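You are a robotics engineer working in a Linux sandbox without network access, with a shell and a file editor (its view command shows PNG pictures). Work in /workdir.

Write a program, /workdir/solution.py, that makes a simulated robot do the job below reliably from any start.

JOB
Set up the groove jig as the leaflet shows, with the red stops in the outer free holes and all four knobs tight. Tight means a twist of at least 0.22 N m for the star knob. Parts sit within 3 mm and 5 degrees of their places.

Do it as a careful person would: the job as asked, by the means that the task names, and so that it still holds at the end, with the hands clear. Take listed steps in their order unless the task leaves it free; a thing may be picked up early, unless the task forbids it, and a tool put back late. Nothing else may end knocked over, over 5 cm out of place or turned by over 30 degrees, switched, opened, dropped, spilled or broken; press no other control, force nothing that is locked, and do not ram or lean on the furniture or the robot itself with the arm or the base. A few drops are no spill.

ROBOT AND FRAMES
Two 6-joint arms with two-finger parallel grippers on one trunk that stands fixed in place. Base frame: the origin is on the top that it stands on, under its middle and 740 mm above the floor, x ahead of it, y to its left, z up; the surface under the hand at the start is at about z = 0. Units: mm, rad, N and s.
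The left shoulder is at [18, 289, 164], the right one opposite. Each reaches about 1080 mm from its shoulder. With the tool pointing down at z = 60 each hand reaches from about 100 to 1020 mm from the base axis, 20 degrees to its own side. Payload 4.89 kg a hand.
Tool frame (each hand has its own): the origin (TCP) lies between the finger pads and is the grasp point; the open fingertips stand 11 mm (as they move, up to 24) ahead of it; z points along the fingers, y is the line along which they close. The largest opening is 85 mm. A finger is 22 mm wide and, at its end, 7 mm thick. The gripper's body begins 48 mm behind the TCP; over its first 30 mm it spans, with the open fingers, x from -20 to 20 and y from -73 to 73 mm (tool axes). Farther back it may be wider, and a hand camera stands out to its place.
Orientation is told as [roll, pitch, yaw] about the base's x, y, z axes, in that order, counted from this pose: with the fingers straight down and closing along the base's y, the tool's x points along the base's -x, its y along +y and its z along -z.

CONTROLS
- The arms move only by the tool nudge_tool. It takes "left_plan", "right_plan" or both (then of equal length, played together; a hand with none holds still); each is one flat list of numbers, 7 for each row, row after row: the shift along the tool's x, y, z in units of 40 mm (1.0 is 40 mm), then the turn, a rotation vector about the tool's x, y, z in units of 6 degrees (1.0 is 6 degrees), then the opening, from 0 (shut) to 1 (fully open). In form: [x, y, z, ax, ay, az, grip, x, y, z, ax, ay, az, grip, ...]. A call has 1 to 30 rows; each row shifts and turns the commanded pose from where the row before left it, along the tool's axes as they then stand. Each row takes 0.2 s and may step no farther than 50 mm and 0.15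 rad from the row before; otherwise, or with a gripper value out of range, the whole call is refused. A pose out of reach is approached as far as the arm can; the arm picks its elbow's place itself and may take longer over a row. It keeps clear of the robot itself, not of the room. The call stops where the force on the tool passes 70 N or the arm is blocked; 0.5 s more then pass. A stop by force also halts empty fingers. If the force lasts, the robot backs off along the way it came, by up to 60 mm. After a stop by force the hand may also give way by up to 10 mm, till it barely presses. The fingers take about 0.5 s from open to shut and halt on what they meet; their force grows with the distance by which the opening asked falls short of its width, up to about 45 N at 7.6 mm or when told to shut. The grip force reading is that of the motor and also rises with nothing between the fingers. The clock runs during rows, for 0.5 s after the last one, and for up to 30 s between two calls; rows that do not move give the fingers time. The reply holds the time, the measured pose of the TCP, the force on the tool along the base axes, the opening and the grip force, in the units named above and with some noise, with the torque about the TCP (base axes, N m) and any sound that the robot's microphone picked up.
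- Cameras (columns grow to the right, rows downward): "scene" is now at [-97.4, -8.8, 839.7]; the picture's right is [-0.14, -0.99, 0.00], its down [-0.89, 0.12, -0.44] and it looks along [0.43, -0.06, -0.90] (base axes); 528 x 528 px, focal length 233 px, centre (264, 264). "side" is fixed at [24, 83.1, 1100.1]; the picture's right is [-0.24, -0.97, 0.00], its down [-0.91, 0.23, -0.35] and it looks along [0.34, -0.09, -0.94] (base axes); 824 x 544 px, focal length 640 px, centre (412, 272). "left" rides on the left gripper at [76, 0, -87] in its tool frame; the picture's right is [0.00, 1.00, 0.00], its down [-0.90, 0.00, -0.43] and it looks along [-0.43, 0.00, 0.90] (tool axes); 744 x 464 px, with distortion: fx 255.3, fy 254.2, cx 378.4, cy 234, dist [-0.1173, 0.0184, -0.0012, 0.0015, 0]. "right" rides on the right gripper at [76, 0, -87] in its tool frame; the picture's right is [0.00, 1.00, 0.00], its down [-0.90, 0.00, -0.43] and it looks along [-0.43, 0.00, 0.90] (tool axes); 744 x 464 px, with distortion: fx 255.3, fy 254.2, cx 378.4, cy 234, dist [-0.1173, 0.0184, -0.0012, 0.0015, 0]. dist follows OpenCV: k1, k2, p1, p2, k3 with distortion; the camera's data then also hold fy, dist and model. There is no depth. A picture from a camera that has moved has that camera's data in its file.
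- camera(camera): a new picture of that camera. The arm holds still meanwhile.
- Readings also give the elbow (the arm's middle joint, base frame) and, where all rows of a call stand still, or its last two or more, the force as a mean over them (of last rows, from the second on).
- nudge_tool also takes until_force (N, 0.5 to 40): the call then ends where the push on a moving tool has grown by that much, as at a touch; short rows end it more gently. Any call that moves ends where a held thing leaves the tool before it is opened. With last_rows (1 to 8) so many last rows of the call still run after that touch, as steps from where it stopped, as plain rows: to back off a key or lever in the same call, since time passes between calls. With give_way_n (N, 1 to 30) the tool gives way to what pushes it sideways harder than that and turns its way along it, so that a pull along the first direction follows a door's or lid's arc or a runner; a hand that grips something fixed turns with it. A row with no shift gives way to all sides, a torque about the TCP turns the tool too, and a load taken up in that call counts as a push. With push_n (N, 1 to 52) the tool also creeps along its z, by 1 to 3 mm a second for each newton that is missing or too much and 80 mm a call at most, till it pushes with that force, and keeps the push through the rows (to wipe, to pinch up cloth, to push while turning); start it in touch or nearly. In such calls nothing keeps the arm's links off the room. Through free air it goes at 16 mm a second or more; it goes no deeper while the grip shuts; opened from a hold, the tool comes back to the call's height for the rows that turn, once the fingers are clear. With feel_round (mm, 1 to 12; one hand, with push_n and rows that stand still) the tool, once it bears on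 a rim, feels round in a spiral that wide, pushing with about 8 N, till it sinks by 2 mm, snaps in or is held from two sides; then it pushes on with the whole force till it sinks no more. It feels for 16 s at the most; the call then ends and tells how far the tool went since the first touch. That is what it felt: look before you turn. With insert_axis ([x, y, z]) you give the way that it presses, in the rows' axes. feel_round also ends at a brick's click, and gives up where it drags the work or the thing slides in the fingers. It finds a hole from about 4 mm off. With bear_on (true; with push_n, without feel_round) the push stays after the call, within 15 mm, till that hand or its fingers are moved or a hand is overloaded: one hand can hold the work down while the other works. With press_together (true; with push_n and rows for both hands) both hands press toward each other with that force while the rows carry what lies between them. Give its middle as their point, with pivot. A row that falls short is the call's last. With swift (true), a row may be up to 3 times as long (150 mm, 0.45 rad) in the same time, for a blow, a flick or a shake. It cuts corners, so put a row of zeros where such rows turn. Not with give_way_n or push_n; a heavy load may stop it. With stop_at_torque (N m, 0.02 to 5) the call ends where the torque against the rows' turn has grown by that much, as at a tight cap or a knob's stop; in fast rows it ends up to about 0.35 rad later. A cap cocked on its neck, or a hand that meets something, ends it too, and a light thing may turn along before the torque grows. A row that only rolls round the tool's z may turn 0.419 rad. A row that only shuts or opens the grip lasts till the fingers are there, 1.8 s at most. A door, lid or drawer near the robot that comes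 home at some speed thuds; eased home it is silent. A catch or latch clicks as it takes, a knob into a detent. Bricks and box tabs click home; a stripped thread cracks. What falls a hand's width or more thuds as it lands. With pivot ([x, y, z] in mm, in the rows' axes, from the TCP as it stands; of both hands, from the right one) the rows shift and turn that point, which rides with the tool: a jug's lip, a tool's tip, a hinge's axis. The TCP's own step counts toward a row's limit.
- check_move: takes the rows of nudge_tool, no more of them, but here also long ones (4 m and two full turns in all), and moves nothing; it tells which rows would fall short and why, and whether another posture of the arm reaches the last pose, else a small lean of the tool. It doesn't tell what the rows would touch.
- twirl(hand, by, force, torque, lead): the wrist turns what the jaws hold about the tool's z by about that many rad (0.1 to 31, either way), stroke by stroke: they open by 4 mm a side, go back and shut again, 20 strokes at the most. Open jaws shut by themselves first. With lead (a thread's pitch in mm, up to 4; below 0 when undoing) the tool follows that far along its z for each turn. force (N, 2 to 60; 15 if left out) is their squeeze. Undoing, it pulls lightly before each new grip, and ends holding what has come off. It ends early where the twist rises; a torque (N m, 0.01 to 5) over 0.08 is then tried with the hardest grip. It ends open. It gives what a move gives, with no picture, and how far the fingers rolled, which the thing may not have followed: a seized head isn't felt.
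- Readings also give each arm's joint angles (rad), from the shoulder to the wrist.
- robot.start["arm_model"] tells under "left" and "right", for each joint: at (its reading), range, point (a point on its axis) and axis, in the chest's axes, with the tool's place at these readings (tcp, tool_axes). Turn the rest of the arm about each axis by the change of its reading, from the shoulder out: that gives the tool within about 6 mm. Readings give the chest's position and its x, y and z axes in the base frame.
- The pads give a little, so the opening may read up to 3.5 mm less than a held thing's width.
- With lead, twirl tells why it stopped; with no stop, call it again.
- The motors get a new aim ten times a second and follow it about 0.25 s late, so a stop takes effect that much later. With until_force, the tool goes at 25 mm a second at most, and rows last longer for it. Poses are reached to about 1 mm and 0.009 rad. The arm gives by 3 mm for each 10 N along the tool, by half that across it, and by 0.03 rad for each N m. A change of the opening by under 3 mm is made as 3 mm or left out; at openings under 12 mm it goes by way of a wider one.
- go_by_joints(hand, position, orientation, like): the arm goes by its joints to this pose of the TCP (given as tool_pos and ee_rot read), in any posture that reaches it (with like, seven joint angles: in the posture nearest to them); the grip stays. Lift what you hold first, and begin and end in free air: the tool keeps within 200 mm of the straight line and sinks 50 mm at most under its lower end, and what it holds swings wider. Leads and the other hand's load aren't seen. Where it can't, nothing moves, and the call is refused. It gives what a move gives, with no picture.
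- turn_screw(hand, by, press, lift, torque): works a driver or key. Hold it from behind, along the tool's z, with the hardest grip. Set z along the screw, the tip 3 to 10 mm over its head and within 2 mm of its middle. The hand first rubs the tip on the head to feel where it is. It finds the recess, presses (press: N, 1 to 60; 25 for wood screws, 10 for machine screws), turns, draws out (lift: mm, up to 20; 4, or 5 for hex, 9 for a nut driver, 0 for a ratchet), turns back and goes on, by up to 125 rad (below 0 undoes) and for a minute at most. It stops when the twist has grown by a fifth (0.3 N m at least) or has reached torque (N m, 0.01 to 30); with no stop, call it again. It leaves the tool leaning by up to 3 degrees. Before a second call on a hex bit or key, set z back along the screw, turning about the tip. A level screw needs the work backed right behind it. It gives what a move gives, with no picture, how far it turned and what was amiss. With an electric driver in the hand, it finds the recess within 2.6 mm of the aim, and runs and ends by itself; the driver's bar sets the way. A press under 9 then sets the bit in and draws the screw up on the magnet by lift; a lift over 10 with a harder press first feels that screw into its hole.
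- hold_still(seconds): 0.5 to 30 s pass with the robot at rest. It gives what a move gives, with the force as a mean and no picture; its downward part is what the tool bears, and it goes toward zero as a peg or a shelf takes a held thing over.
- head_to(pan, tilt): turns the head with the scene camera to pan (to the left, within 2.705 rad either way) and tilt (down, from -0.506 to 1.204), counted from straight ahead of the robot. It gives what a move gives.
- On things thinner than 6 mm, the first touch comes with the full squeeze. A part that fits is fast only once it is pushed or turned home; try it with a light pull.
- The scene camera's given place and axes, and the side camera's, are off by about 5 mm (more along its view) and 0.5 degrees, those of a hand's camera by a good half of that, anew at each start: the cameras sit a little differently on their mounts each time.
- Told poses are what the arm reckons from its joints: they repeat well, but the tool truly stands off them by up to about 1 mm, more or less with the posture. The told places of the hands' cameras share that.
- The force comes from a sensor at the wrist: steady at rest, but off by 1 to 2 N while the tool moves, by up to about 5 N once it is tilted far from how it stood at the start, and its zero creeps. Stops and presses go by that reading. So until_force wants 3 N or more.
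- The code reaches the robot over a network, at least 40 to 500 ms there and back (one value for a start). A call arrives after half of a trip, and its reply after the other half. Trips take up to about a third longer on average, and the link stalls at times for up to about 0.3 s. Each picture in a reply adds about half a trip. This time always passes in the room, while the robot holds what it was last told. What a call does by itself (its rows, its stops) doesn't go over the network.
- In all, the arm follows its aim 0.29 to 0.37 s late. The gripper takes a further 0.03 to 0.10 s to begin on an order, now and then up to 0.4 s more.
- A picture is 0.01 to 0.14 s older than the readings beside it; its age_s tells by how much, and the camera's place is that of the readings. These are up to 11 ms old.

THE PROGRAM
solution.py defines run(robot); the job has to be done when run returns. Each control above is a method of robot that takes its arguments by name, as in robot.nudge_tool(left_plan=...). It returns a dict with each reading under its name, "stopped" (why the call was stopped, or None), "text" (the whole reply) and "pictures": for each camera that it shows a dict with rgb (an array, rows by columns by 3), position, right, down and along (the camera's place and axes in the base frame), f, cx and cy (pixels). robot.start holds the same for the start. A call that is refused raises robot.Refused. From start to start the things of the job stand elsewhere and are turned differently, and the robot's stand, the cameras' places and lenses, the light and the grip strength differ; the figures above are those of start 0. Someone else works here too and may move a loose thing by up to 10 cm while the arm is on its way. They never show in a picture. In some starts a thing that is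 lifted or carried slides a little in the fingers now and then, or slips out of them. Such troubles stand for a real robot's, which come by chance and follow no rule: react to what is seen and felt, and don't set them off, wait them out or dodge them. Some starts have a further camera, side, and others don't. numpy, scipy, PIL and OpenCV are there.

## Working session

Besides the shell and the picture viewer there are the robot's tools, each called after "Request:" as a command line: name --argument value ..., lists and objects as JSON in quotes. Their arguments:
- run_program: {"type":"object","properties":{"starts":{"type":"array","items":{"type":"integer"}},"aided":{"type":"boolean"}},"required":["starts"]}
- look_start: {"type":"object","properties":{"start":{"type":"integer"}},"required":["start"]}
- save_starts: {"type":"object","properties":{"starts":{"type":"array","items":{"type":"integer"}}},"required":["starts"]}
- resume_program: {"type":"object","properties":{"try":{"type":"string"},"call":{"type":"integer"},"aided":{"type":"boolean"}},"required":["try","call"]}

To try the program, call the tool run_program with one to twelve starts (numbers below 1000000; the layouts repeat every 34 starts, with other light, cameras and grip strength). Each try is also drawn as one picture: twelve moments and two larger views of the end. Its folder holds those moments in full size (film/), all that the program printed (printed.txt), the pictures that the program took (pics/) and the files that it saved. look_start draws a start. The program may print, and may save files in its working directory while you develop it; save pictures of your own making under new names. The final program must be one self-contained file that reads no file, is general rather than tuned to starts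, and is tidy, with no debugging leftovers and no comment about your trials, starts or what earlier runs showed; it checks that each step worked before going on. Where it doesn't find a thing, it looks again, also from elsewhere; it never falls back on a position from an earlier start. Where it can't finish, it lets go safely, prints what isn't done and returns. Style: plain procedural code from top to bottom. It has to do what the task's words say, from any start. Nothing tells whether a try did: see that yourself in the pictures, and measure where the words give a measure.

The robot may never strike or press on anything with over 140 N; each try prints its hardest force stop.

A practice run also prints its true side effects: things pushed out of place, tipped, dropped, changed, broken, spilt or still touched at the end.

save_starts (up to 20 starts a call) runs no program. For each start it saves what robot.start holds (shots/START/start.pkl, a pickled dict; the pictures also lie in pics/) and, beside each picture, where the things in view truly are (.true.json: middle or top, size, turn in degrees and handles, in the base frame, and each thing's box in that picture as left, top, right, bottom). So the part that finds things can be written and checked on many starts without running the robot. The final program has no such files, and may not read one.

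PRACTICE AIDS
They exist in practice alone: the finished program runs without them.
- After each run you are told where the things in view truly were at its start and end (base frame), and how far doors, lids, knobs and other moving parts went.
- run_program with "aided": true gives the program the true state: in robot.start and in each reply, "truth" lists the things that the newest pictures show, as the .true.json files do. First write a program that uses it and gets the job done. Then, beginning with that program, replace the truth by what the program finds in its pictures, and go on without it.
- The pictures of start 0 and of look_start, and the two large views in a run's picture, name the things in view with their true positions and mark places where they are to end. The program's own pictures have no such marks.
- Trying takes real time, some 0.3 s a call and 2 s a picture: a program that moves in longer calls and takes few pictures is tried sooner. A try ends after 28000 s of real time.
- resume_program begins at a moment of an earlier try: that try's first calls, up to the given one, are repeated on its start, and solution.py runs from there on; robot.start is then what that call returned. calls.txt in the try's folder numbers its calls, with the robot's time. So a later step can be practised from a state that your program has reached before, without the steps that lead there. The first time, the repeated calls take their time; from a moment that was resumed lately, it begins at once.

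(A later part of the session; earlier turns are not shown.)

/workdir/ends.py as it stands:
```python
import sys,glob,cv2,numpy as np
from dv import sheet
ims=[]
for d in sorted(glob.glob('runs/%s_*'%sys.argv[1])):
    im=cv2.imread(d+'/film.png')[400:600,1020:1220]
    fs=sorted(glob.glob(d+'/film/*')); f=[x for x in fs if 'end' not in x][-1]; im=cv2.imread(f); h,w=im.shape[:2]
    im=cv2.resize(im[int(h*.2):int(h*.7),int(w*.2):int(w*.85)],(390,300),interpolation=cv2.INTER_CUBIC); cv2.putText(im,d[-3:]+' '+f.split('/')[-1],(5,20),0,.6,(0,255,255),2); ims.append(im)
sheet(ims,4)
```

Request:
run_program --starts '[432,433,434,435,436,437,438,439,440,441]'

```text
start 432: the program ran to its end; ended at 1366 s after 483 calls; force stops 0; side effects: none; picture: runs/037_start432/film.png
truly, at the start (base frame, mm): drawer front middle [418.0, 425.0, 9.0], turned -2.0 degrees; jig batten middle [174.0, -110.0, 10.0], turned 22.0 degrees; guide rail middle [434.0, 518.0, 5.0], turned 6.0 degrees; end stop middle [546.0, -236.0, 26.0], turned -90.0 degrees; index pin middle [640.0, -357.0, 29.0], turned -5.0 degrees; jig batten middle [259.0, -364.0, 10.0], turned 64.0 degrees; guide rail middle [375.0, 313.0, 5.0], turned -11.0 degrees; end stop middle [546.0, -286.0, 26.0], turned -90.0 degrees; index pin middle [417.0, -309.0, 29.0], turned -167.0 degrees; star knob middle [500.0, -402.0, 12.0], turned 18.0 degrees; star knob middle [509.0, -498.0, 12.0], turned -25.0 degrees; star knob middle [324.0, -490.0, 12.0], turned -83.0 degrees; star knob middle [405.0, -435.0, 12.0], turned -168.0 degrees; leaflet middle [611.0, 18.0, 133.0], turned -91.0 degrees
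truly, at the end (base frame, mm): drawer front middle [396.0, 24.0, 27.0], turned -90.0 degrees; jig batten middle [396.0, 174.0, 27.0], turned -90.0 degrees; guide rail middle [333.0, 23.0, 42.0], turned -90.0 degrees; end stop middle [396.0, -68.0, 50.0], turned -90.0 degrees; index pin middle [396.0, -93.0, 37.0], turned 34.0 degrees; jig batten middle [396.0, -126.0, 27.0], turned 90.0 degrees; guide rail middle [457.0, 24.0, 42.0], turned -90.0 degrees; end stop middle [395.0, 116.0, 50.0], turned -90.0 degrees; index pin middle [396.0, 141.0, 37.0], turned -122.0 degrees; star knob middle [458.0, 174.0, 59.0], turned 62.0 degrees; star knob middle [334.0, -126.0, 59.0], turned 66.0 degrees; star knob middle [458.0, -126.0, 59.0], turned -53.0 degrees; star knob middle [334.0, 174.0, 59.0], turned -118.0 degrees
The jig is set up, with all four knobs tight.

start 433: the program ran to its end; ended at 1522 s after 596 calls; force stops 0; side effects: none; picture: runs/037_start433/film.png
truly, at the start (base frame, mm): drawer front middle [452.0, 439.0, 9.0], turned -1.0 degrees; jig batten middle [233.0, -48.0, 10.0], turned 7.0 degrees; guide rail middle [234.0, 281.0, 5.0], turned 178.0 degrees; end stop middle [546.0, -236.0, 26.0], turned -90.0 degrees; index pin middle [362.0, -478.0, 29.0], turned 48.0 degrees; jig batten middle [314.0, -313.0, 10.0], turned 85.0 degrees; guide rail middle [445.0, 343.0, 5.0], turned 180.0 degrees; end stop middle [546.0, -286.0, 26.0], turned -90.0 degrees; index pin middle [499.0, -175.0, 29.0], turned 73.0 degrees; star knob middle [438.0, -412.0, 12.0], turned 0.0 degrees; star knob middle [387.0, -399.0, 12.0], turned -87.0 degrees; star knob middle [145.0, -245.0, 12.0], turned -86.0 degrees; star knob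 middle [544.0, -425.0, 12.0], turned -70.0 degrees; leaflet middle [630.0, 20.0, 133.0], turned -90.0 degrees
truly, at the end (base frame, mm): drawer front middle [396.0, 24.0, 27.0], turned -90.0 degrees; jig batten middle [396.0, -126.0, 27.0], turned -90.0 degrees; guide rail middle [333.0, 24.0, 42.0], turned 90.0 degrees; end stop middle [396.0, -68.0, 50.0], turned -90.0 degrees; index pin middle [396.0, -93.0, 37.0], turned 112.0 degrees; jig batten middle [396.0, 174.0, 27.0], turned 90.0 degrees; guide rail middle [457.0, 23.0, 42.0], turned 90.0 degrees; end stop middle [396.0, 115.0, 50.0], turned -90.0 degrees; index pin middle [396.0, 141.0, 37.0], turned 123.0 degrees; star knob middle [334.0, 174.0, 59.0], turned 19.0 degrees; star knob middle [458.0, 174.0, 59.0], turned -53.0 degrees; star knob middle [334.0, -126.0, 59.0], turned -119.0 degrees; star knob middle [458.0, -126.0, 59.0], turned -55.0 degrees
Trying again: the batten slipped out of the right hand.
Trying again: the rail slipped out of the left hand.
Trying again: the rail slipped out of the left hand.
Trying again: the rail slipped out of the left hand.
The jig is set up, with all four knobs tight.

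start 434: the program ran to its end; ended at 1404 s after 497 calls; force stops 0; side effects: none; picture: runs/037_start434/film.png
truly, at the start (base frame, mm): drawer front middle [270.0, 385.0, 9.0], turned -164.0 degrees; jig batten middle [243.0, -464.0, 10.0], turned -84.0 degrees; guide rail middle [311.0, 154.0, 5.0], turned 7.0 degrees; end stop middle [546.0, -336.0, 26.0], turned -90.0 degrees; index pin middle [389.0, -451.0, 29.0], turned -128.0 degrees; jig batten middle [313.0, -316.0, 10.0], turned -111.0 degrees; guide rail middle [381.0, 234.0, 5.0], turned 1.0 degrees; end stop middle [546.0, -386.0, 26.0], turned -90.0 degrees; index pin middle [407.0, -518.0, 29.0], turned 95.0 degrees; star knob middle [337.0, -576.0, 12.0], turned -142.0 degrees; star knob middle [125.0, -577.0, 12.0], turned -52.0 degrees; star knob middle [475.0, -511.0, 12.0], turned 124.0 degrees; star knob middle [517.0, -626.0, 12.0], turned 47.0 degrees; leaflet middle [623.0, -57.0, 133.0], turned -92.0 degrees
truly, at the end (base frame, mm): drawer front middle [395.0, -76.0, 27.0], turned 90.0 degrees; jig batten middle [397.0, -226.0, 27.0], turned -90.0 degrees; guide rail middle [333.0, -75.0, 42.0], turned -90.0 degrees; end stop middle [395.0, -167.0, 50.0], turned -90.0 degrees; index pin middle [396.0, 41.0, 37.0], turned -44.0 degrees; jig batten middle [396.0, 74.0, 27.0], turned -90.0 degrees; guide rail middle [457.0, -75.0, 42.0], turned -90.0 degrees; end stop middle [396.0, 17.0, 50.0], turned -90.0 degrees; index pin middle [396.0, -193.0, 37.0], turned 136.0 degrees; star knob middle [334.0, 74.0, 59.0], turned -54.0 degrees; star knob middle [334.0, -226.0, 59.0], turned 37.0 degrees; star knob middle [458.0, 74.0, 59.0], turned -173.0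 degrees; star knob middle [458.0, -226.0, 59.0], turned 68.0 degrees
The jig is set up, with all four knobs tight.

start 435: the program ran to its end; ended at 1432 s after 538 calls; force stops 0; side effects: none; picture: runs/037_start435/film.png
truly, at the start (base frame, mm): drawer front middle [507.0, 429.0, 9.0], turned 4.0 degrees; jig batten middle [333.0, -205.0, 10.0], turned 82.0 degrees; guide rail middle [407.0, 536.0, 5.0], turned -7.0 degrees; end stop middle [546.0, -236.0, 26.0], turned -90.0 degrees; index pin middle [528.0, -423.0, 29.0], turned -105.0 degrees; jig batten middle [247.0, -305.0, 10.0], turned -87.0 degrees; guide rail middle [513.0, 342.0, 5.0], turned -1.0 degrees; end stop middle [546.0, -286.0, 26.0], turned -90.0 degrees; index pin middle [697.0, -316.0, 29.0], turned 90.0 degrees; star knob middle [416.0, -465.0, 12.0], turned -33.0 degrees; star knob middle [211.0, -383.0, 12.0], turned 87.0 degrees; star knob middle [192.0, -510.0, 12.0], turned -94.0 degrees; star knob middle [294.0, -398.0, 12.0], turned 62.0 degrees; leaflet middle [618.0, 35.0, 133.0], turned -91.0 degrees
truly, at the end (base frame, mm): drawer front middle [396.0, 24.0, 27.0], turned -90.0 degrees; jig batten middle [396.0, 174.0, 27.0], turned 90.0 degrees; guide rail middle [333.0, 25.0, 42.0], turned -90.0 degrees; end stop middle [396.0, -67.0, 50.0], turned -90.0 degrees; index pin middle [397.0, 141.0, 37.0], turned -46.0 degrees; jig batten middle [397.0, -125.0, 27.0], turned -90.0 degrees; guide rail middle [457.0, 25.0, 42.0], turned -90.0 degrees; end stop middle [396.0, 117.0, 50.0], turned -90.0 degrees; index pin middle [396.0, -93.0, 37.0], turned 123.0 degrees; star knob middle [458.0, 174.0, 59.0], turned 4.0 degrees; star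 knob middle [334.0, -126.0, 59.0], turned 126.0 degrees; star knob middle [458.0, -126.0, 59.0], turned -33.0 degrees; star knob middle [334.0, 174.0, 59.0], turned 68.0 degrees
The jig is set up, with all four knobs tight.

start 436: the program ran to its end; ended at 1508 s after 581 calls; force stops 0; side effects: none; picture: runs/037_start436/film.png
truly, at the start (base frame, mm): drawer front middle [416.0, 397.0, 9.0], turned 10.0 degrees; jig batten middle [126.0, -170.0, 10.0], turned 143.0 degrees; guide rail middle [275.0, 176.0, 5.0], turned 5.0 degrees; end stop middle [496.0, -286.0, 26.0], turned -90.0 degrees; index pin middle [439.0, -198.0, 27.0], turned 44.0 degrees; jig batten middle [260.0, -315.0, 10.0], turned -95.0 degrees; guide rail middle [264.0, 291.0, 5.0], turned 2.0 degrees; end stop middle [496.0, -336.0, 26.0], turned -90.0 degrees; star knob middle [302.0, -405.0, 12.0], turned -34.0 degrees; star knob middle [633.0, -416.0, 12.0], turned -120.0 degrees; star knob middle [216.0, -378.0, 12.0], turned -91.0 degrees; star knob middle [243.0, -572.0, 12.0], turned -30.0 degrees; leaflet middle [575.0, 15.0, 133.0], turned -89.0 degrees
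truly, at the end (base frame, mm): drawer front middle [345.0, -27.0, 27.0], turned -90.0 degrees; jig batten middle [346.0, 124.0, 27.0], turned 90.0 degrees; guide rail middle [283.0, -26.0, 42.0], turned -90.0 degrees; end stop middle [346.0, 66.0, 50.0], turned -90.0 degrees; index pin middle [346.0, -143.0, 37.0], turned 45.0 degrees; jig batten middle [346.0, -176.0, 27.0], turned -90.0 degrees; guide rail middle [407.0, -25.0, 42.0], turned -90.0 degrees; end stop middle [346.0, -118.0, 50.0], turned -90.0 degrees; index pin middle [346.0, 91.0, 37.0], turned -153.0 degrees; star knob middle [284.0, 124.0, 59.0], turned -28.0 degrees; star knob middle [408.0, 124.0, 59.0], turned -88.0 degrees; star knob middle [284.0, -176.0, 59.0], turned -84.0 degrees; star knob middle [408.0, -176.0, 59.0], turned 7.0 degrees
Trying again: the right hand got no grip on the pin.
The jig is set up, with all four knobs tight.

start 437: the program ran to its end; ended at 1432 s after 460 calls; force stops 0; side effects: none; picture: runs/037_start437/film.png
truly, at the start (base frame, mm): drawer front middle [445.0, 380.0, 9.0], turned -4.0 degrees; jig batten middle [180.0, -44.0, 10.0], turned -142.0 degrees; guide rail middle [254.0, 278.0, 5.0], turned 169.0 degrees; end stop middle [546.0, -236.0, 26.0], turned -90.0 degrees; index pin middle [424.0, -192.0, 29.0], turned -153.0 degrees; jig batten middle [266.0, -284.0, 10.0], turned -32.0 degrees; guide rail middle [483.0, 531.0, 5.0], turned -170.0 degrees; end stop middle [546.0, -286.0, 26.0], turned -90.0 degrees; index pin middle [710.0, -277.0, 29.0], turned 71.0 degrees; star knob middle [319.0, -449.0, 12.0], turned 173.0 degrees; star knob middle [412.0, -362.0, 12.0], turned 78.0 degrees; star knob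 middle [472.0, -410.0, 12.0], turned -2.0 degrees; star knob middle [623.0, -421.0, 12.0], turned -178.0 degrees; leaflet middle [619.0, 3.0, 133.0], turned -90.0 degrees
truly, at the end (base frame, mm): drawer front middle [396.0, 24.0, 27.0], turned -90.0 degrees; jig batten middle [396.0, 174.0, 27.0], turned 90.0 degrees; guide rail middle [333.0, 25.0, 42.0], turned 90.0 degrees; end stop middle [395.0, -67.0, 50.0], turned -90.0 degrees; index pin middle [396.0, 141.0, 37.0], turned -111.0 degrees; jig batten middle [396.0, -125.0, 27.0], turned -90.0 degrees; guide rail middle [457.0, 25.0, 42.0], turned 90.0 degrees; end stop middle [396.0, 116.0, 50.0], turned -90.0 degrees; index pin middle [396.0, -93.0, 37.0], turned 74.0 degrees; star knob middle [334.0, -126.0, 59.0], turned 160.0 degrees; star knob middle [334.0, 174.0, 59.0], turned 126.0 degrees; star knob middle [458.0, 174.0, 59.0], turned 36.0 degrees; star knob middle [458.0, -126.0, 59.0], turned -174.0 degrees
The jig is set up, with all four knobs tight.

start 438: the program ran to its end; ended at 1376 s after 457 calls; force stops 0; side effects: none; picture: runs/037_start438/film.png
truly, at the start (base frame, mm): drawer front middle [492.0, 513.0, 9.0], turned -34.0 degrees; jig batten middle [218.0, -77.0, 10.0], turned 26.0 degrees; guide rail middle [293.0, 256.0, 5.0], turned -4.0 degrees; end stop middle [546.0, -236.0, 26.0], turned -90.0 degrees; index pin middle [341.0, -387.0, 29.0], turned 68.0 degrees; jig batten middle [311.0, -280.0, 10.0], turned -63.0 degrees; guide rail middle [423.0, 334.0, 5.0], turned -2.0 degrees; end stop middle [546.0, -286.0, 26.0], turned -90.0 degrees; index pin middle [387.0, -372.0, 29.0], turned -46.0 degrees; star knob middle [415.0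, -440.0, 12.0], turned -10.0 degrees; star knob middle [321.0, -492.0, 12.0], turned -13.0 degrees; star knob middle [560.0, -424.0, 12.0], turned -179.0 degrees; star knob middle [265.0, -412.0, 12.0], turned 69.0 degrees; leaflet middle [597.0, 49.0, 133.0], turned -88.0 degrees
truly, at the end (base frame, mm): drawer front middle [396.0, 24.0, 27.0], turned -90.0 degrees; jig batten middle [396.0, -126.0, 27.0], turned -90.0 degrees; guide rail middle [457.0, 25.0, 42.0], turned -90.0 degrees; end stop middle [396.0, -67.0, 50.0], turned -90.0 degrees; index pin middle [396.0, 141.0, 37.0], turned 141.0 degrees; jig batten middle [397.0, 174.0, 27.0], turned -90.0 degrees; guide rail middle [333.0, 25.0, 42.0], turned -90.0 degrees; end stop middle [395.0, 116.0, 50.0], turned -90.0 degrees; index pin middle [396.0, -93.0, 37.0], turned -1.0 degrees; star knob middle [334.0, 174.0, 59.0], turned -121.0 degrees; star knob middle [458.0, 174.0, 59.0], turned -72.0 degrees; star knob middle [458.0, -126.0, 59.0], turned -171.0 degrees; star knob middle [334.0, -126.0, 59.0], turned 67.0 degrees
The jig is set up, with all four knobs tight.

start 439: the program ran to its end; ended at 1532 s after 536 calls; force stops 0; side effects: none; picture: runs/037_start439/film.png
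truly, at the start (base frame, mm): drawer front middle [409.0, 535.0, 9.0], turned 21.0 degrees; jig batten middle [136.0, -53.0, 10.0], turned 164.0 degrees; guide rail middle [304.0, 329.0, 5.0], turned 1.0 degrees; end stop middle [496.0, -186.0, 26.0], turned -90.0 degrees; index pin middle [366.0, -458.0, 29.0], turned -152.0 degrees; jig batten middle [256.0, -232.0, 10.0], turned -85.0 degrees; guide rail middle [336.0, 388.0, 5.0], turned 0.0 degrees; end stop middle [496.0, -236.0, 26.0], turned -90.0 degrees; index pin middle [315.0, -326.0, 29.0], turned 96.0 degrees; star knob middle [208.0, -384.0, 12.0], turned 18.0 degrees; star knob middle [363.0, -404.0, 12.0], turned 176.0 degrees; star knob middle [482.0, -442.0, 12.0], turned 17.0 degrees; star knob middle [109.0, -299.0, 12.0], turned -15.0 degrees; leaflet middle [577.0, 65.0, 133.0], turned -92.0 degrees
truly, at the end (base frame, mm): drawer front middle [347.0, 74.0, 27.0], turned -90.0 degrees; jig batten middle [346.0, -76.0, 27.0], turned 90.0 degrees; guide rail middle [407.0, 75.0, 42.0], turned -90.0 degrees; end stop middle [345.0, -18.0, 50.0], turned -90.0 degrees; index pin middle [346.0, -43.0, 37.0], turned -70.0 degrees; jig batten middle [346.0, 224.0, 27.0], turned -90.0 degrees; guide rail middle [283.0, 73.0, 42.0], turned -90.0 degrees; end stop middle [345.0, 166.0, 50.0], turned -90.0 degrees; index pin middle [346.0, 191.0, 37.0], turned 158.0 degrees; star knob middle [284.0, 224.0, 59.0], turned 94.0 degrees; star knob middle [408.0, 224.0, 59.0], turned -141.0 degrees; star knob middle [284.0, -76.0, 59.0], turned 126.0 degrees; star knob middle [408.0, -76.0, 59.0], turned 38.0 degrees
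The jig is set up, with all four knobs tight.

start 440: the program ran to its end; ended at 1549 s after 575 calls; force stops 0; side effects: none; picture: runs/037_start440/film.png
truly, at the start (base frame, mm): drawer front middle [314.0, 373.0, 9.0], turned 31.0 degrees; jig batten middle [140.0, -174.0, 10.0], turned -80.0 degrees; guide rail middle [333.0, 167.0, 5.0], turned 0.0 degrees; end stop middle [546.0, -336.0, 26.0], turned -90.0 degrees; index pin middle [402.0, -503.0, 29.0], turned -26.0 degrees; jig batten middle [283.0, -277.0, 10.0], turned -101.0 degrees; guide rail middle [391.0, 230.0, 5.0], turned 2.0 degrees; end stop middle [546.0, -386.0, 26.0], turned -90.0 degrees; index pin middle [350.0, -596.0, 29.0], turned 13.0 degrees; star knob middle [308.0, -455.0, 12.0], turned -152.0 degrees; star knob middle [196.0, -397.0, 12.0], turned 32.0 degrees; star knob middle [432.0, -322.0, 12.0], turned -83.0 degrees; star knob middle [617.0, -572.0, 12.0], turned -80.0 degrees; leaflet middle [625.0, -53.0, 133.0], turned -88.0 degrees
truly, at the end (base frame, mm): drawer front middle [396.0, -76.0, 27.0], turned -90.0 degrees; jig batten middle [396.0, 74.0, 27.0], turned -90.0 degrees; guide rail middle [333.0, -76.0, 42.0], turned -90.0 degrees; end stop middle [396.0, 17.0, 50.0], turned -90.0 degrees; index pin middle [396.0, 41.0, 37.0], turned 40.0 degrees; jig batten middle [396.0, -226.0, 27.0], turned -90.0 degrees; guide rail middle [457.0, -75.0, 42.0], turned -90.0 degrees; end stop middle [396.0, -167.0, 50.0], turned -90.0 degrees; index pin middle [396.0, -193.0, 37.0], turned 97.0 degrees; star knob middle [334.0, 74.0, 59.0], turned -82.0 degrees; star knob middle [334.0, -226.0, 59.0], turned 37.0 degrees; star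 knob middle [458.0, 74.0, 59.0], turned -51.0 degrees; star knob middle [458.0, -226.0, 59.0], turned -22.0 degrees
The jig is set up, with all four knobs tight.

start 441: the program ran to its end; ended at 1346 s after 453 calls; force stops 0; side effects: none; picture: runs/037_start441/film.png
truly, at the start (base frame, mm): drawer front middle [328.0, 491.0, 9.0], turned -65.0 degrees; jig batten middle [260.0, -449.0, 10.0], turned -165.0 degrees; guide rail middle [251.0, 261.0, 5.0], turned -1.0 degrees; end stop middle [496.0, -236.0, 26.0], turned -90.0 degrees; index pin middle [601.0, -273.0, 29.0], turned -60.0 degrees; jig batten middle [163.0, -203.0, 10.0], turned -85.0 degrees; guide rail middle [333.0, 323.0, 5.0], turned 1.0 degrees; end stop middle [496.0, -286.0, 26.0], turned -90.0 degrees; index pin middle [371.0, -215.0, 29.0], turned -144.0 degrees; star knob middle [510.0, -428.0, 12.0], turned 177.0 degrees; star knob middle [312.0, -303.0, 12.0], turned -111.0 degrees; star knob middle [391.0, -424.0, 12.0], turned -52.0 degrees; star knob middle [317.0, -241.0, 12.0], turned -5.0 degrees; leaflet middle [568.0, 37.0, 133.0], turned -89.0 degrees
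truly, at the end (base frame, mm): drawer front middle [347.0, 24.0, 27.0], turned 90.0 degrees; jig batten middle [347.0, -126.0, 27.0], turned -90.0 degrees; guide rail middle [283.0, 25.0, 42.0], turned -90.0 degrees; end stop middle [346.0, -67.0, 50.0], turned -90.0 degrees; index pin middle [346.0, -93.0, 37.0], turned -36.0 degrees; jig batten middle [347.0, 174.0, 27.0], turned -90.0 degrees; guide rail middle [407.0, 25.0, 42.0], turned -90.0 degrees; end stop middle [345.0, 116.0, 50.0], turned -90.0 degrees; index pin middle [346.0, 141.0, 37.0], turned -108.0 degrees; star knob middle [284.0, -126.0, 59.0], turned 175.0 degrees; star knob middle [408.0, 174.0, 59.0], turned -84.0 degrees; star knob middle [408.0, -126.0, 59.0], turned -33.0 degrees; star knob middle [284.0, 174.0, 59.0], turned 37.0 degrees
The jig is set up, with all four knobs tight.
```

```bash
cd /workdir && python3 ends.py 037 && cmp solution.py old/final_v1.py && ls runs/037_start433 && grep -n "open(\|pickle\|truth\|imwrite\|import " solution.py; grep -n "print(" solution.py
```

```text
calls.txt
film
film.png
pics
printed.txt
solution.py
6:from dataclasses import dataclass
7:from itertools import product
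8:from types import SimpleNamespace
10:import cv2
11:import numpy as np
12:from scipy.spatial.transform import Rotation
2197:            print(f"Trying again: {setback}.")
2233:        print("The jig is set up, with all four knobs tight.")
2237:        print(f"Stopped: {failure}. Not fitted: {left}.")
```

View /workdir/pics/a.png

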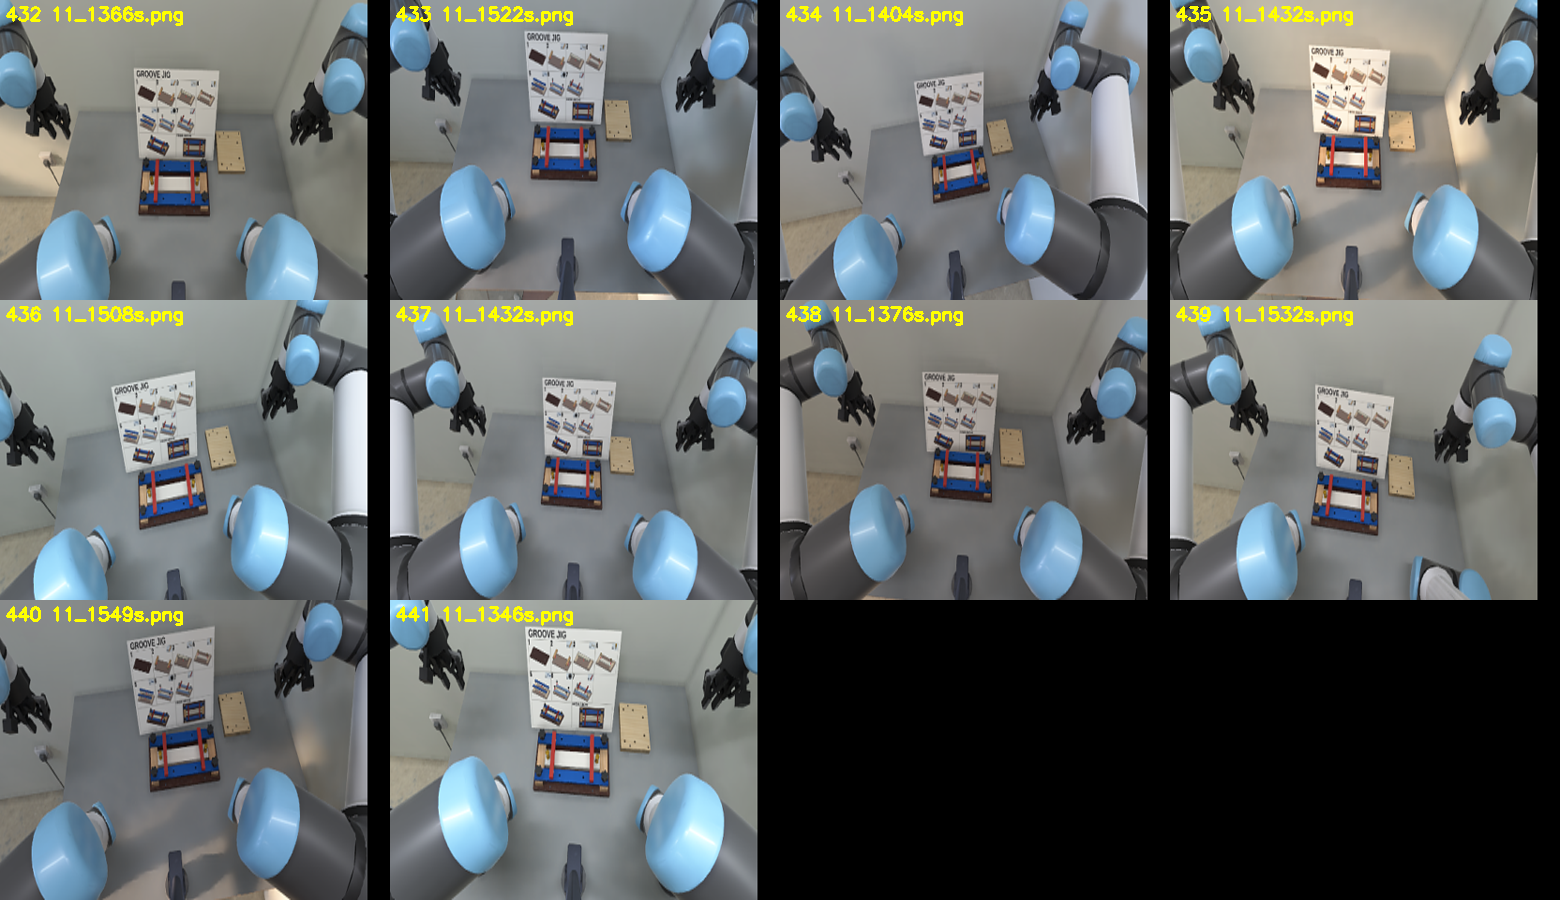

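View /workdir/runs/037_start433/film.png

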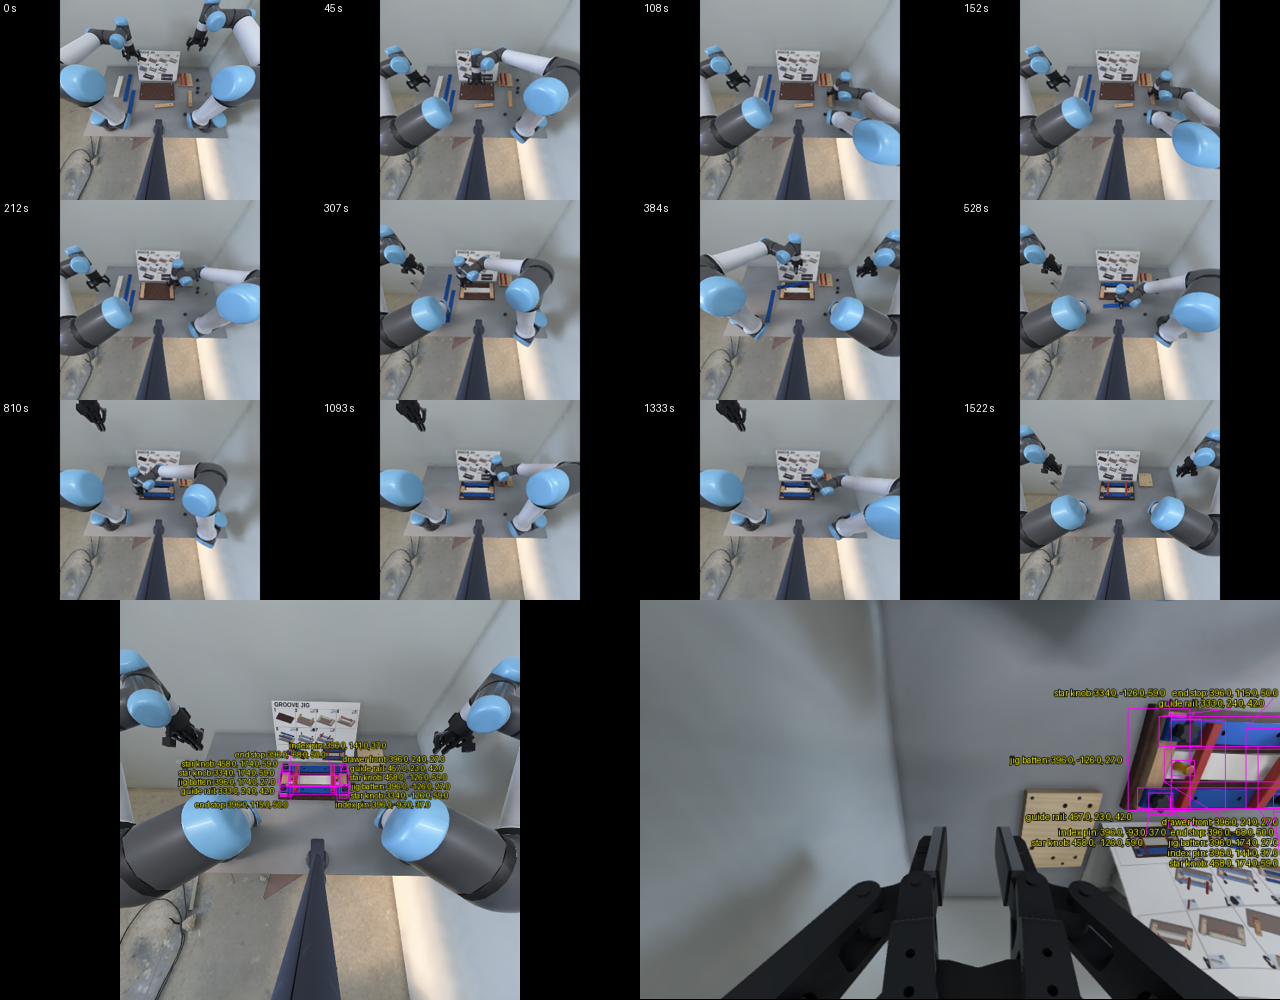

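```bash
cd /workdir && sed -n 1,110p solution.py && echo ...... && sed -n 2120,2238p solution.py
```

```text
"""Set up the groove jig: battens, drawer front, index pins, guide rails, star knobs, end stops.

Lengths are in mm and angles in rad. A pose is a 4 x 4 matrix in the robot's base frame.
A part's frame has its origin in the middle of its underside, x along it and z up.
"""
from dataclasses import dataclass
from itertools import product
from types import SimpleNamespace

import cv2
import numpy as np
from scipy.spatial.transform import Rotation

# The parts: length, width and height, and where their holes lie along them.
SIZE = {"plate": (200, 360, 18), "batten": (180, 36, 19), "front": (262, 52, 18),
        "rail": (340, 38, 10), "stop": (156, 18, 16), "pin": (18, 18, 58),
        "knob": (35, 32, 24), "holder": (176, 147, 22), "leaflet": (420, 305, 1)}
HOLES = {"batten": (-62, 62), "front": (-117, 117), "rail": (-150, -92, -55, 55, 92, 150),
         "stop": ()}
HOLE_RADIUS = 4.3
NEEDED = {"batten": 2, "front": 1, "pin": 2, "rail": 2, "knob": 4, "stop": 2}
PEG_LENGTH, PEG_PITCH = 9, 62
PIN_SHAFT, PIN_SHAFT_WIDTH, PIN_HEAD = 28, 8, 43
KNOB_HUB, KNOB_HUB_RADIUS = 13, 11
KNOB_KEEL = 1.16  # how far a knob leans when it lies on its hub and two lobes
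PIN_HEAD_PROFILE = ((9, 28), (9, 31.5), (7.4, 36), (7.2, 39), (7.2, 42), (7.3, 45), (7.8, 48),
                    (8.8, 52), (8.8, 56), (7.5, 58))  # radius and height

# The jig and its bench, in the frame of the base plate (x away from the robot, y to its left).
STUDS = ((62, 150), (-62, 150), (62, -150), (-62, -150))
STUD_TOP = 57
PIN_HOLES = ((0, 117), (0, -117))
BACK_WALL, SIDE_WALL, BENCH_LEFT, BENCH_FRONT = 354, -620, 620, -446
HOLDER_AT, LEAFLET_AT = (150, -312), (237, 0)
LEAFLET_PROFILE = ((-96, 0), (55, 265), (96, 0))
LEAFLET_WIDTH, LEAFLET_MARGIN = 420, 6

# Seeing: the share of a part's edges that a picture has to show for a find to count.
LEAST_SHARE = {"batten": 0.6, "front": 0.62, "pin": 0.4, "rail": 0.55, "knob": 0.52, "stop": 0.45}

# Handling.
PICK_GAPS = ((10, 0.0), (5, 0.3))  # the fingers' gap a side, and what it costs
RELEASE_GAP, PICK_RISE = 4, 55
DRAG_LENGTHS = (30, 55, 85, 130, 190, 260)
ENTRY = {"batten": 39, "front": 19, "pin": 28, "rail": 20, "knob": 10, "stop": 9}  # from first contact to the seat
HOVER = {kind: height + 7 for kind, height in ENTRY.items()}
AIM_SHIFTS = (0, 0, 2.5, -2.5, 5, -5)  # one for each attempt to fit a held part
STEP_PATIENCE = 3000  # s
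THREAD_PITCH = 1.25
KNOB_TORQUE = 0.38  # N m

# The robot.
HANDS = ("left", "right")
SIDE = {"left": -1, "right": 1}
UPPER_ARM, FOREARM, WRIST_OFFSET, WRIST_LINK, WRIST_TO_TCP = 425, 392, 134, 100, 242
MAX_ROLL, MAX_OPENING = 2.9, 85
CAMERA_AT = np.array([76.0, 0.0, -87.0])
UP = np.array([0.0, 0.0, 1.0])
# Spheres (x, y, z, radius in the tool frame) that the controller keeps clear of the robot's links.
TOOL_GUARD = np.array([(0, 0, -242, 95), (0, 0, -190, 95), (0, 0, -142, 92), (0, 0, -105, 78), (0, 0, -70, 78),
                       (0, 45, -65, 52), (0, -45, -65, 52), (0, 30, 10, 27), (0, -30, 10, 27), (*CAMERA_AT, 42)])

state = SimpleNamespace()


@dataclass(eq=False)
class Thing:
    """A part, with the share of its edges that were seen and, when held, its pose in the tool's frame."""
    kind: str
    pose: np.ndarray
    share: float = 1.0
    in_hand: np.ndarray = None
    width: float = 0.0


class Setback(Exception):
    """An attempt at a step went wrong; the step can be tried again."""


class Misfit(Setback):
    """A part did not go to its place on the jig."""


class Failure(Exception):
    """A step can't be done."""


# ---------------------------------------------------------------- geometry

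def shift(x=0.0, y=0.0, z=0.0):
    pose = np.eye(4)
    pose[:3, 3] = x, y, z
    return pose


def turn(x=0.0, y=0.0, z=0.0):
    pose = np.eye(4)
    pose[:3, :3] = Rotation.from_rotvec([x, y, z]).as_matrix()
    return pose


def flat_pose(x, y, z, yaw):
    return shift(x, y, z) @ turn(z=yaw)


def tool_pose(position, yaw, lean=0.0):
    """Fingers down, turned by yaw, then leaned about the line along which they close."""
    return flat_pose(*position, yaw) @ turn(y=np.pi + lean)


......
        if views := look_closely(spot, 200 if look % 3 == 2 else 280):
            refresh(views)
        for view in views:
            pixels = project(view, cells)
            wanted *= 1 - 0.7 * in_sight(screened(view, screens_for()), pixels) * ramp(pixels[:, 2], 480, 300)
        for thing in [thing for thing in state.loose if thing not in known and thing.kind == kind]:
            if views := look_closely(middle(kind, thing.pose), 190):
                relocate(thing, views)
        if missing(kind) <= 0:
            return
        wanted[np.linalg.norm((cells - spot)[:, :2], axis=1) < 70] *= 0.4
        spot = cells[(np.exp(-(point_gaps(cells, cells) / 70) ** 2) @ wanted).argmax()]


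def relay(plan):
    pick, rest = plan
    pick_up(pick)
    put_aside(pick.hand, alike(pick.thing.kind, rest))


def inspect_jig():
    """Look for parts that lie about on the jig, even if they are thought to be elsewhere."""
    if views := look_closely(state.plate[:3, 3], 280):
        refresh(views)
        for kind in NEEDED:
            if sum(thing.kind == kind for thing in state.fitted) < NEEDED[kind]:
                note(detect(views, kind, state.plate[:3, 3], 220))


def clear_jig(kind):
    """Move loose parts of other kinds off the jig."""
    for thing in list(state.loose):
        if thing.kind != kind and thing in state.loose and on_jig(thing) and (plan := plan_relay(thing)):
            relay(plan)


def fetch(kind, goals):
    """Get a part of this kind into a hand so that it can be fitted at one of the goals. Returns that hand."""
    for attempt in range(5):
        if missing(kind) > 0:
            search(kind, 4 if any(thing.kind == kind for thing in state.loose) else 36)
        things = [thing for thing in state.loose if thing.kind == kind]
        if not things:
            raise Failure(f"no {kind} was found")
        things = [thing for thing in things if not lies_under(thing)] or things
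        things = [thing for thing in things if on_jig(thing)] or things
        picks = [pick for thing in things if (pick := best_pick(thing, goals, fitting_costs(kind)))]
        if picks:
            pick = min(picks, key=lambda pick: pick.cost)
            pick_up(pick)
            return pick.hand
        thing = things[state.random.integers(len(things))]
        if plan := plan_relay(thing, goals):
            relay(plan)
        elif plan := plan_handover(thing, goals):
            pick, take, meetings = plan
            pick_up(pick)
            hand_over(pick.hand, take, meetings)
            return take.hand
        elif attempt % 2 and (plan := plan_relay(thing)):
            relay(plan)
        elif attempt % 2 and (plan := plan_drag(thing)):
            drag(plan)
        else:
            state.loose.remove(thing)
            state.search_at = middle(kind, thing.pose)
    raise Setback(f"no way was found to take hold of a {kind}")


def do_step(kind, place):
    deadline = state.reply["time_s"] + STEP_PATIENCE
    for _ in range(14):
        try:
            clear_jig(kind)
            insert(fetch(kind, alike(kind, state.plate @ place)), place)
            return
        except (Setback, state.robot.Refused) as setback:
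            print(f"Trying again: {setback}.")
            empty_hands()
            if isinstance(setback, Misfit):
                inspect_jig()
        if state.reply["time_s"] > deadline:
            break
    raise Failure(f"the {kind} could not be fitted")


def begin(robot):
    state.robot, state.reply = robot, robot.start
    state.shoulder = {hand: np.array([60.0, -420 * SIDE[hand], 164]) for hand in HANDS}
    state.aim = {hand: measured_pose(hand) for hand in HANDS}
    state.grip = {hand: measured_opening(hand) for hand in HANDS}
    state.held = {hand: None for hand in HANDS}
    state.mount = {hand: np.eye(4) for hand in HANDS}
    state.bench_colours = {hand: [] for hand in HANDS}
    state.plate, state.leaflet, state.search_at = None, None, np.array([300.0, 0, 0])
    state.loose, state.fitted, state.failed = [], [], []
    state.shapes, state.grasps = make_shapes(), {kind: make_grasps(kind) for kind in NEEDED}
    state.random = np.random.default_rng(0)


def withdraw():
    """Take both hands away from the jig."""
    for hand in HANDS:
        any(travel(hand, pose) for pose in rest_poses(hand))


def run(robot):
    begin(robot)
    steps = job_steps()
    try:
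        survey()
        for kind, place in steps:
            do_step(kind, place)
        print("The jig is set up, with all four knobs tight.")
    except (Failure, robot.Refused) as failure:
        empty_hands()
        left = ", ".join(kind for kind, _ in steps[len(state.fitted):])
        print(f"Stopped: {failure}. Not fitted: {left}.")
    withdraw()
```

```bash
cd /workdir && for d in runs/032_* runs/036_* runs/037_*; do cmp -s $d/solution.py solution.py || echo "DIFF $d"; grep -H "Trying again\|Stopped" $d/printed.txt | sed 's#runs/##;s#/printed.txt##'; done; echo; cat runs/03[267]_*/printed.txt | grep -c "slipped out"; grep -l "slipped out" runs/03[267]_*/printed.txt | wc -l; grep -l "The jig is set up" runs/03[267]_*/printed.txt | wc -l
```

```text
032_start408:Trying again: the front slipped out of the left hand.
032_start408:Trying again: the left hand got no grip on the rail.
032_start408:Trying again: the rail does not lie as it was thought to.
032_start408:Trying again: the rail slipped out of the left hand.
032_start410:Trying again: the batten does not lie as it was thought to.
032_start410:Trying again: the batten slipped out of the right hand.
032_start414:Trying again: the batten slipped out of the right hand.
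032_start414:Trying again: the knob has slid in the fingers.
032_start414:Trying again: the knob has slid in the fingers.
032_start414:Trying again: the knob does not lie as it was thought to.
032_start414:Trying again: the stop slipped out of the right hand.
032_start415:Trying again: the left hand got no grip on the rail.
032_start415:Trying again: the rail does not lie as it was thought to.
032_start418:Trying again: the left hand got no grip on the front.
032_start418:Trying again: the front does not lie as it was thought to.
032_start419:Trying again: the right hand got no grip on the knob.
032_start419:Trying again: the knob does not lie as it was thought to.
036_start421:Trying again: the pin slipped out of the right hand.
036_start422:Trying again: the knob slipped out of the right hand.
036_start424:Trying again: the batten does not lie as it was thought to.
036_start425:Trying again: the stop does not go in.
036_start427:Trying again: the right hand found no way with the batten.
036_start427:Trying again: the knob does not lie as it was thought to.
036_start430:Trying again: the batten does not lie as it was thought to.
036_start430:Trying again: the batten slipped out of the right hand.
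036_start430:Trying again: the rail slipped out of the left hand.
036_start431:Trying again: the right hand found no way to the pin.
036_start431:Trying again: the right hand found no way to the pin.
036_start431:Trying again: the rail slipped out of the left hand.
036_start431:Trying again: the stop slipped out of the right hand.
037_start433:Trying again: the batten slipped out of the right hand.
037_start433:Trying again: the rail slipped out of the left hand.
037_start433:Trying again: the rail slipped out of the left hand.
037_start433:Trying again: the rail slipped out of the left hand.
037_start436:Trying again: the right hand got no grip on the pin.

15
8
34
```

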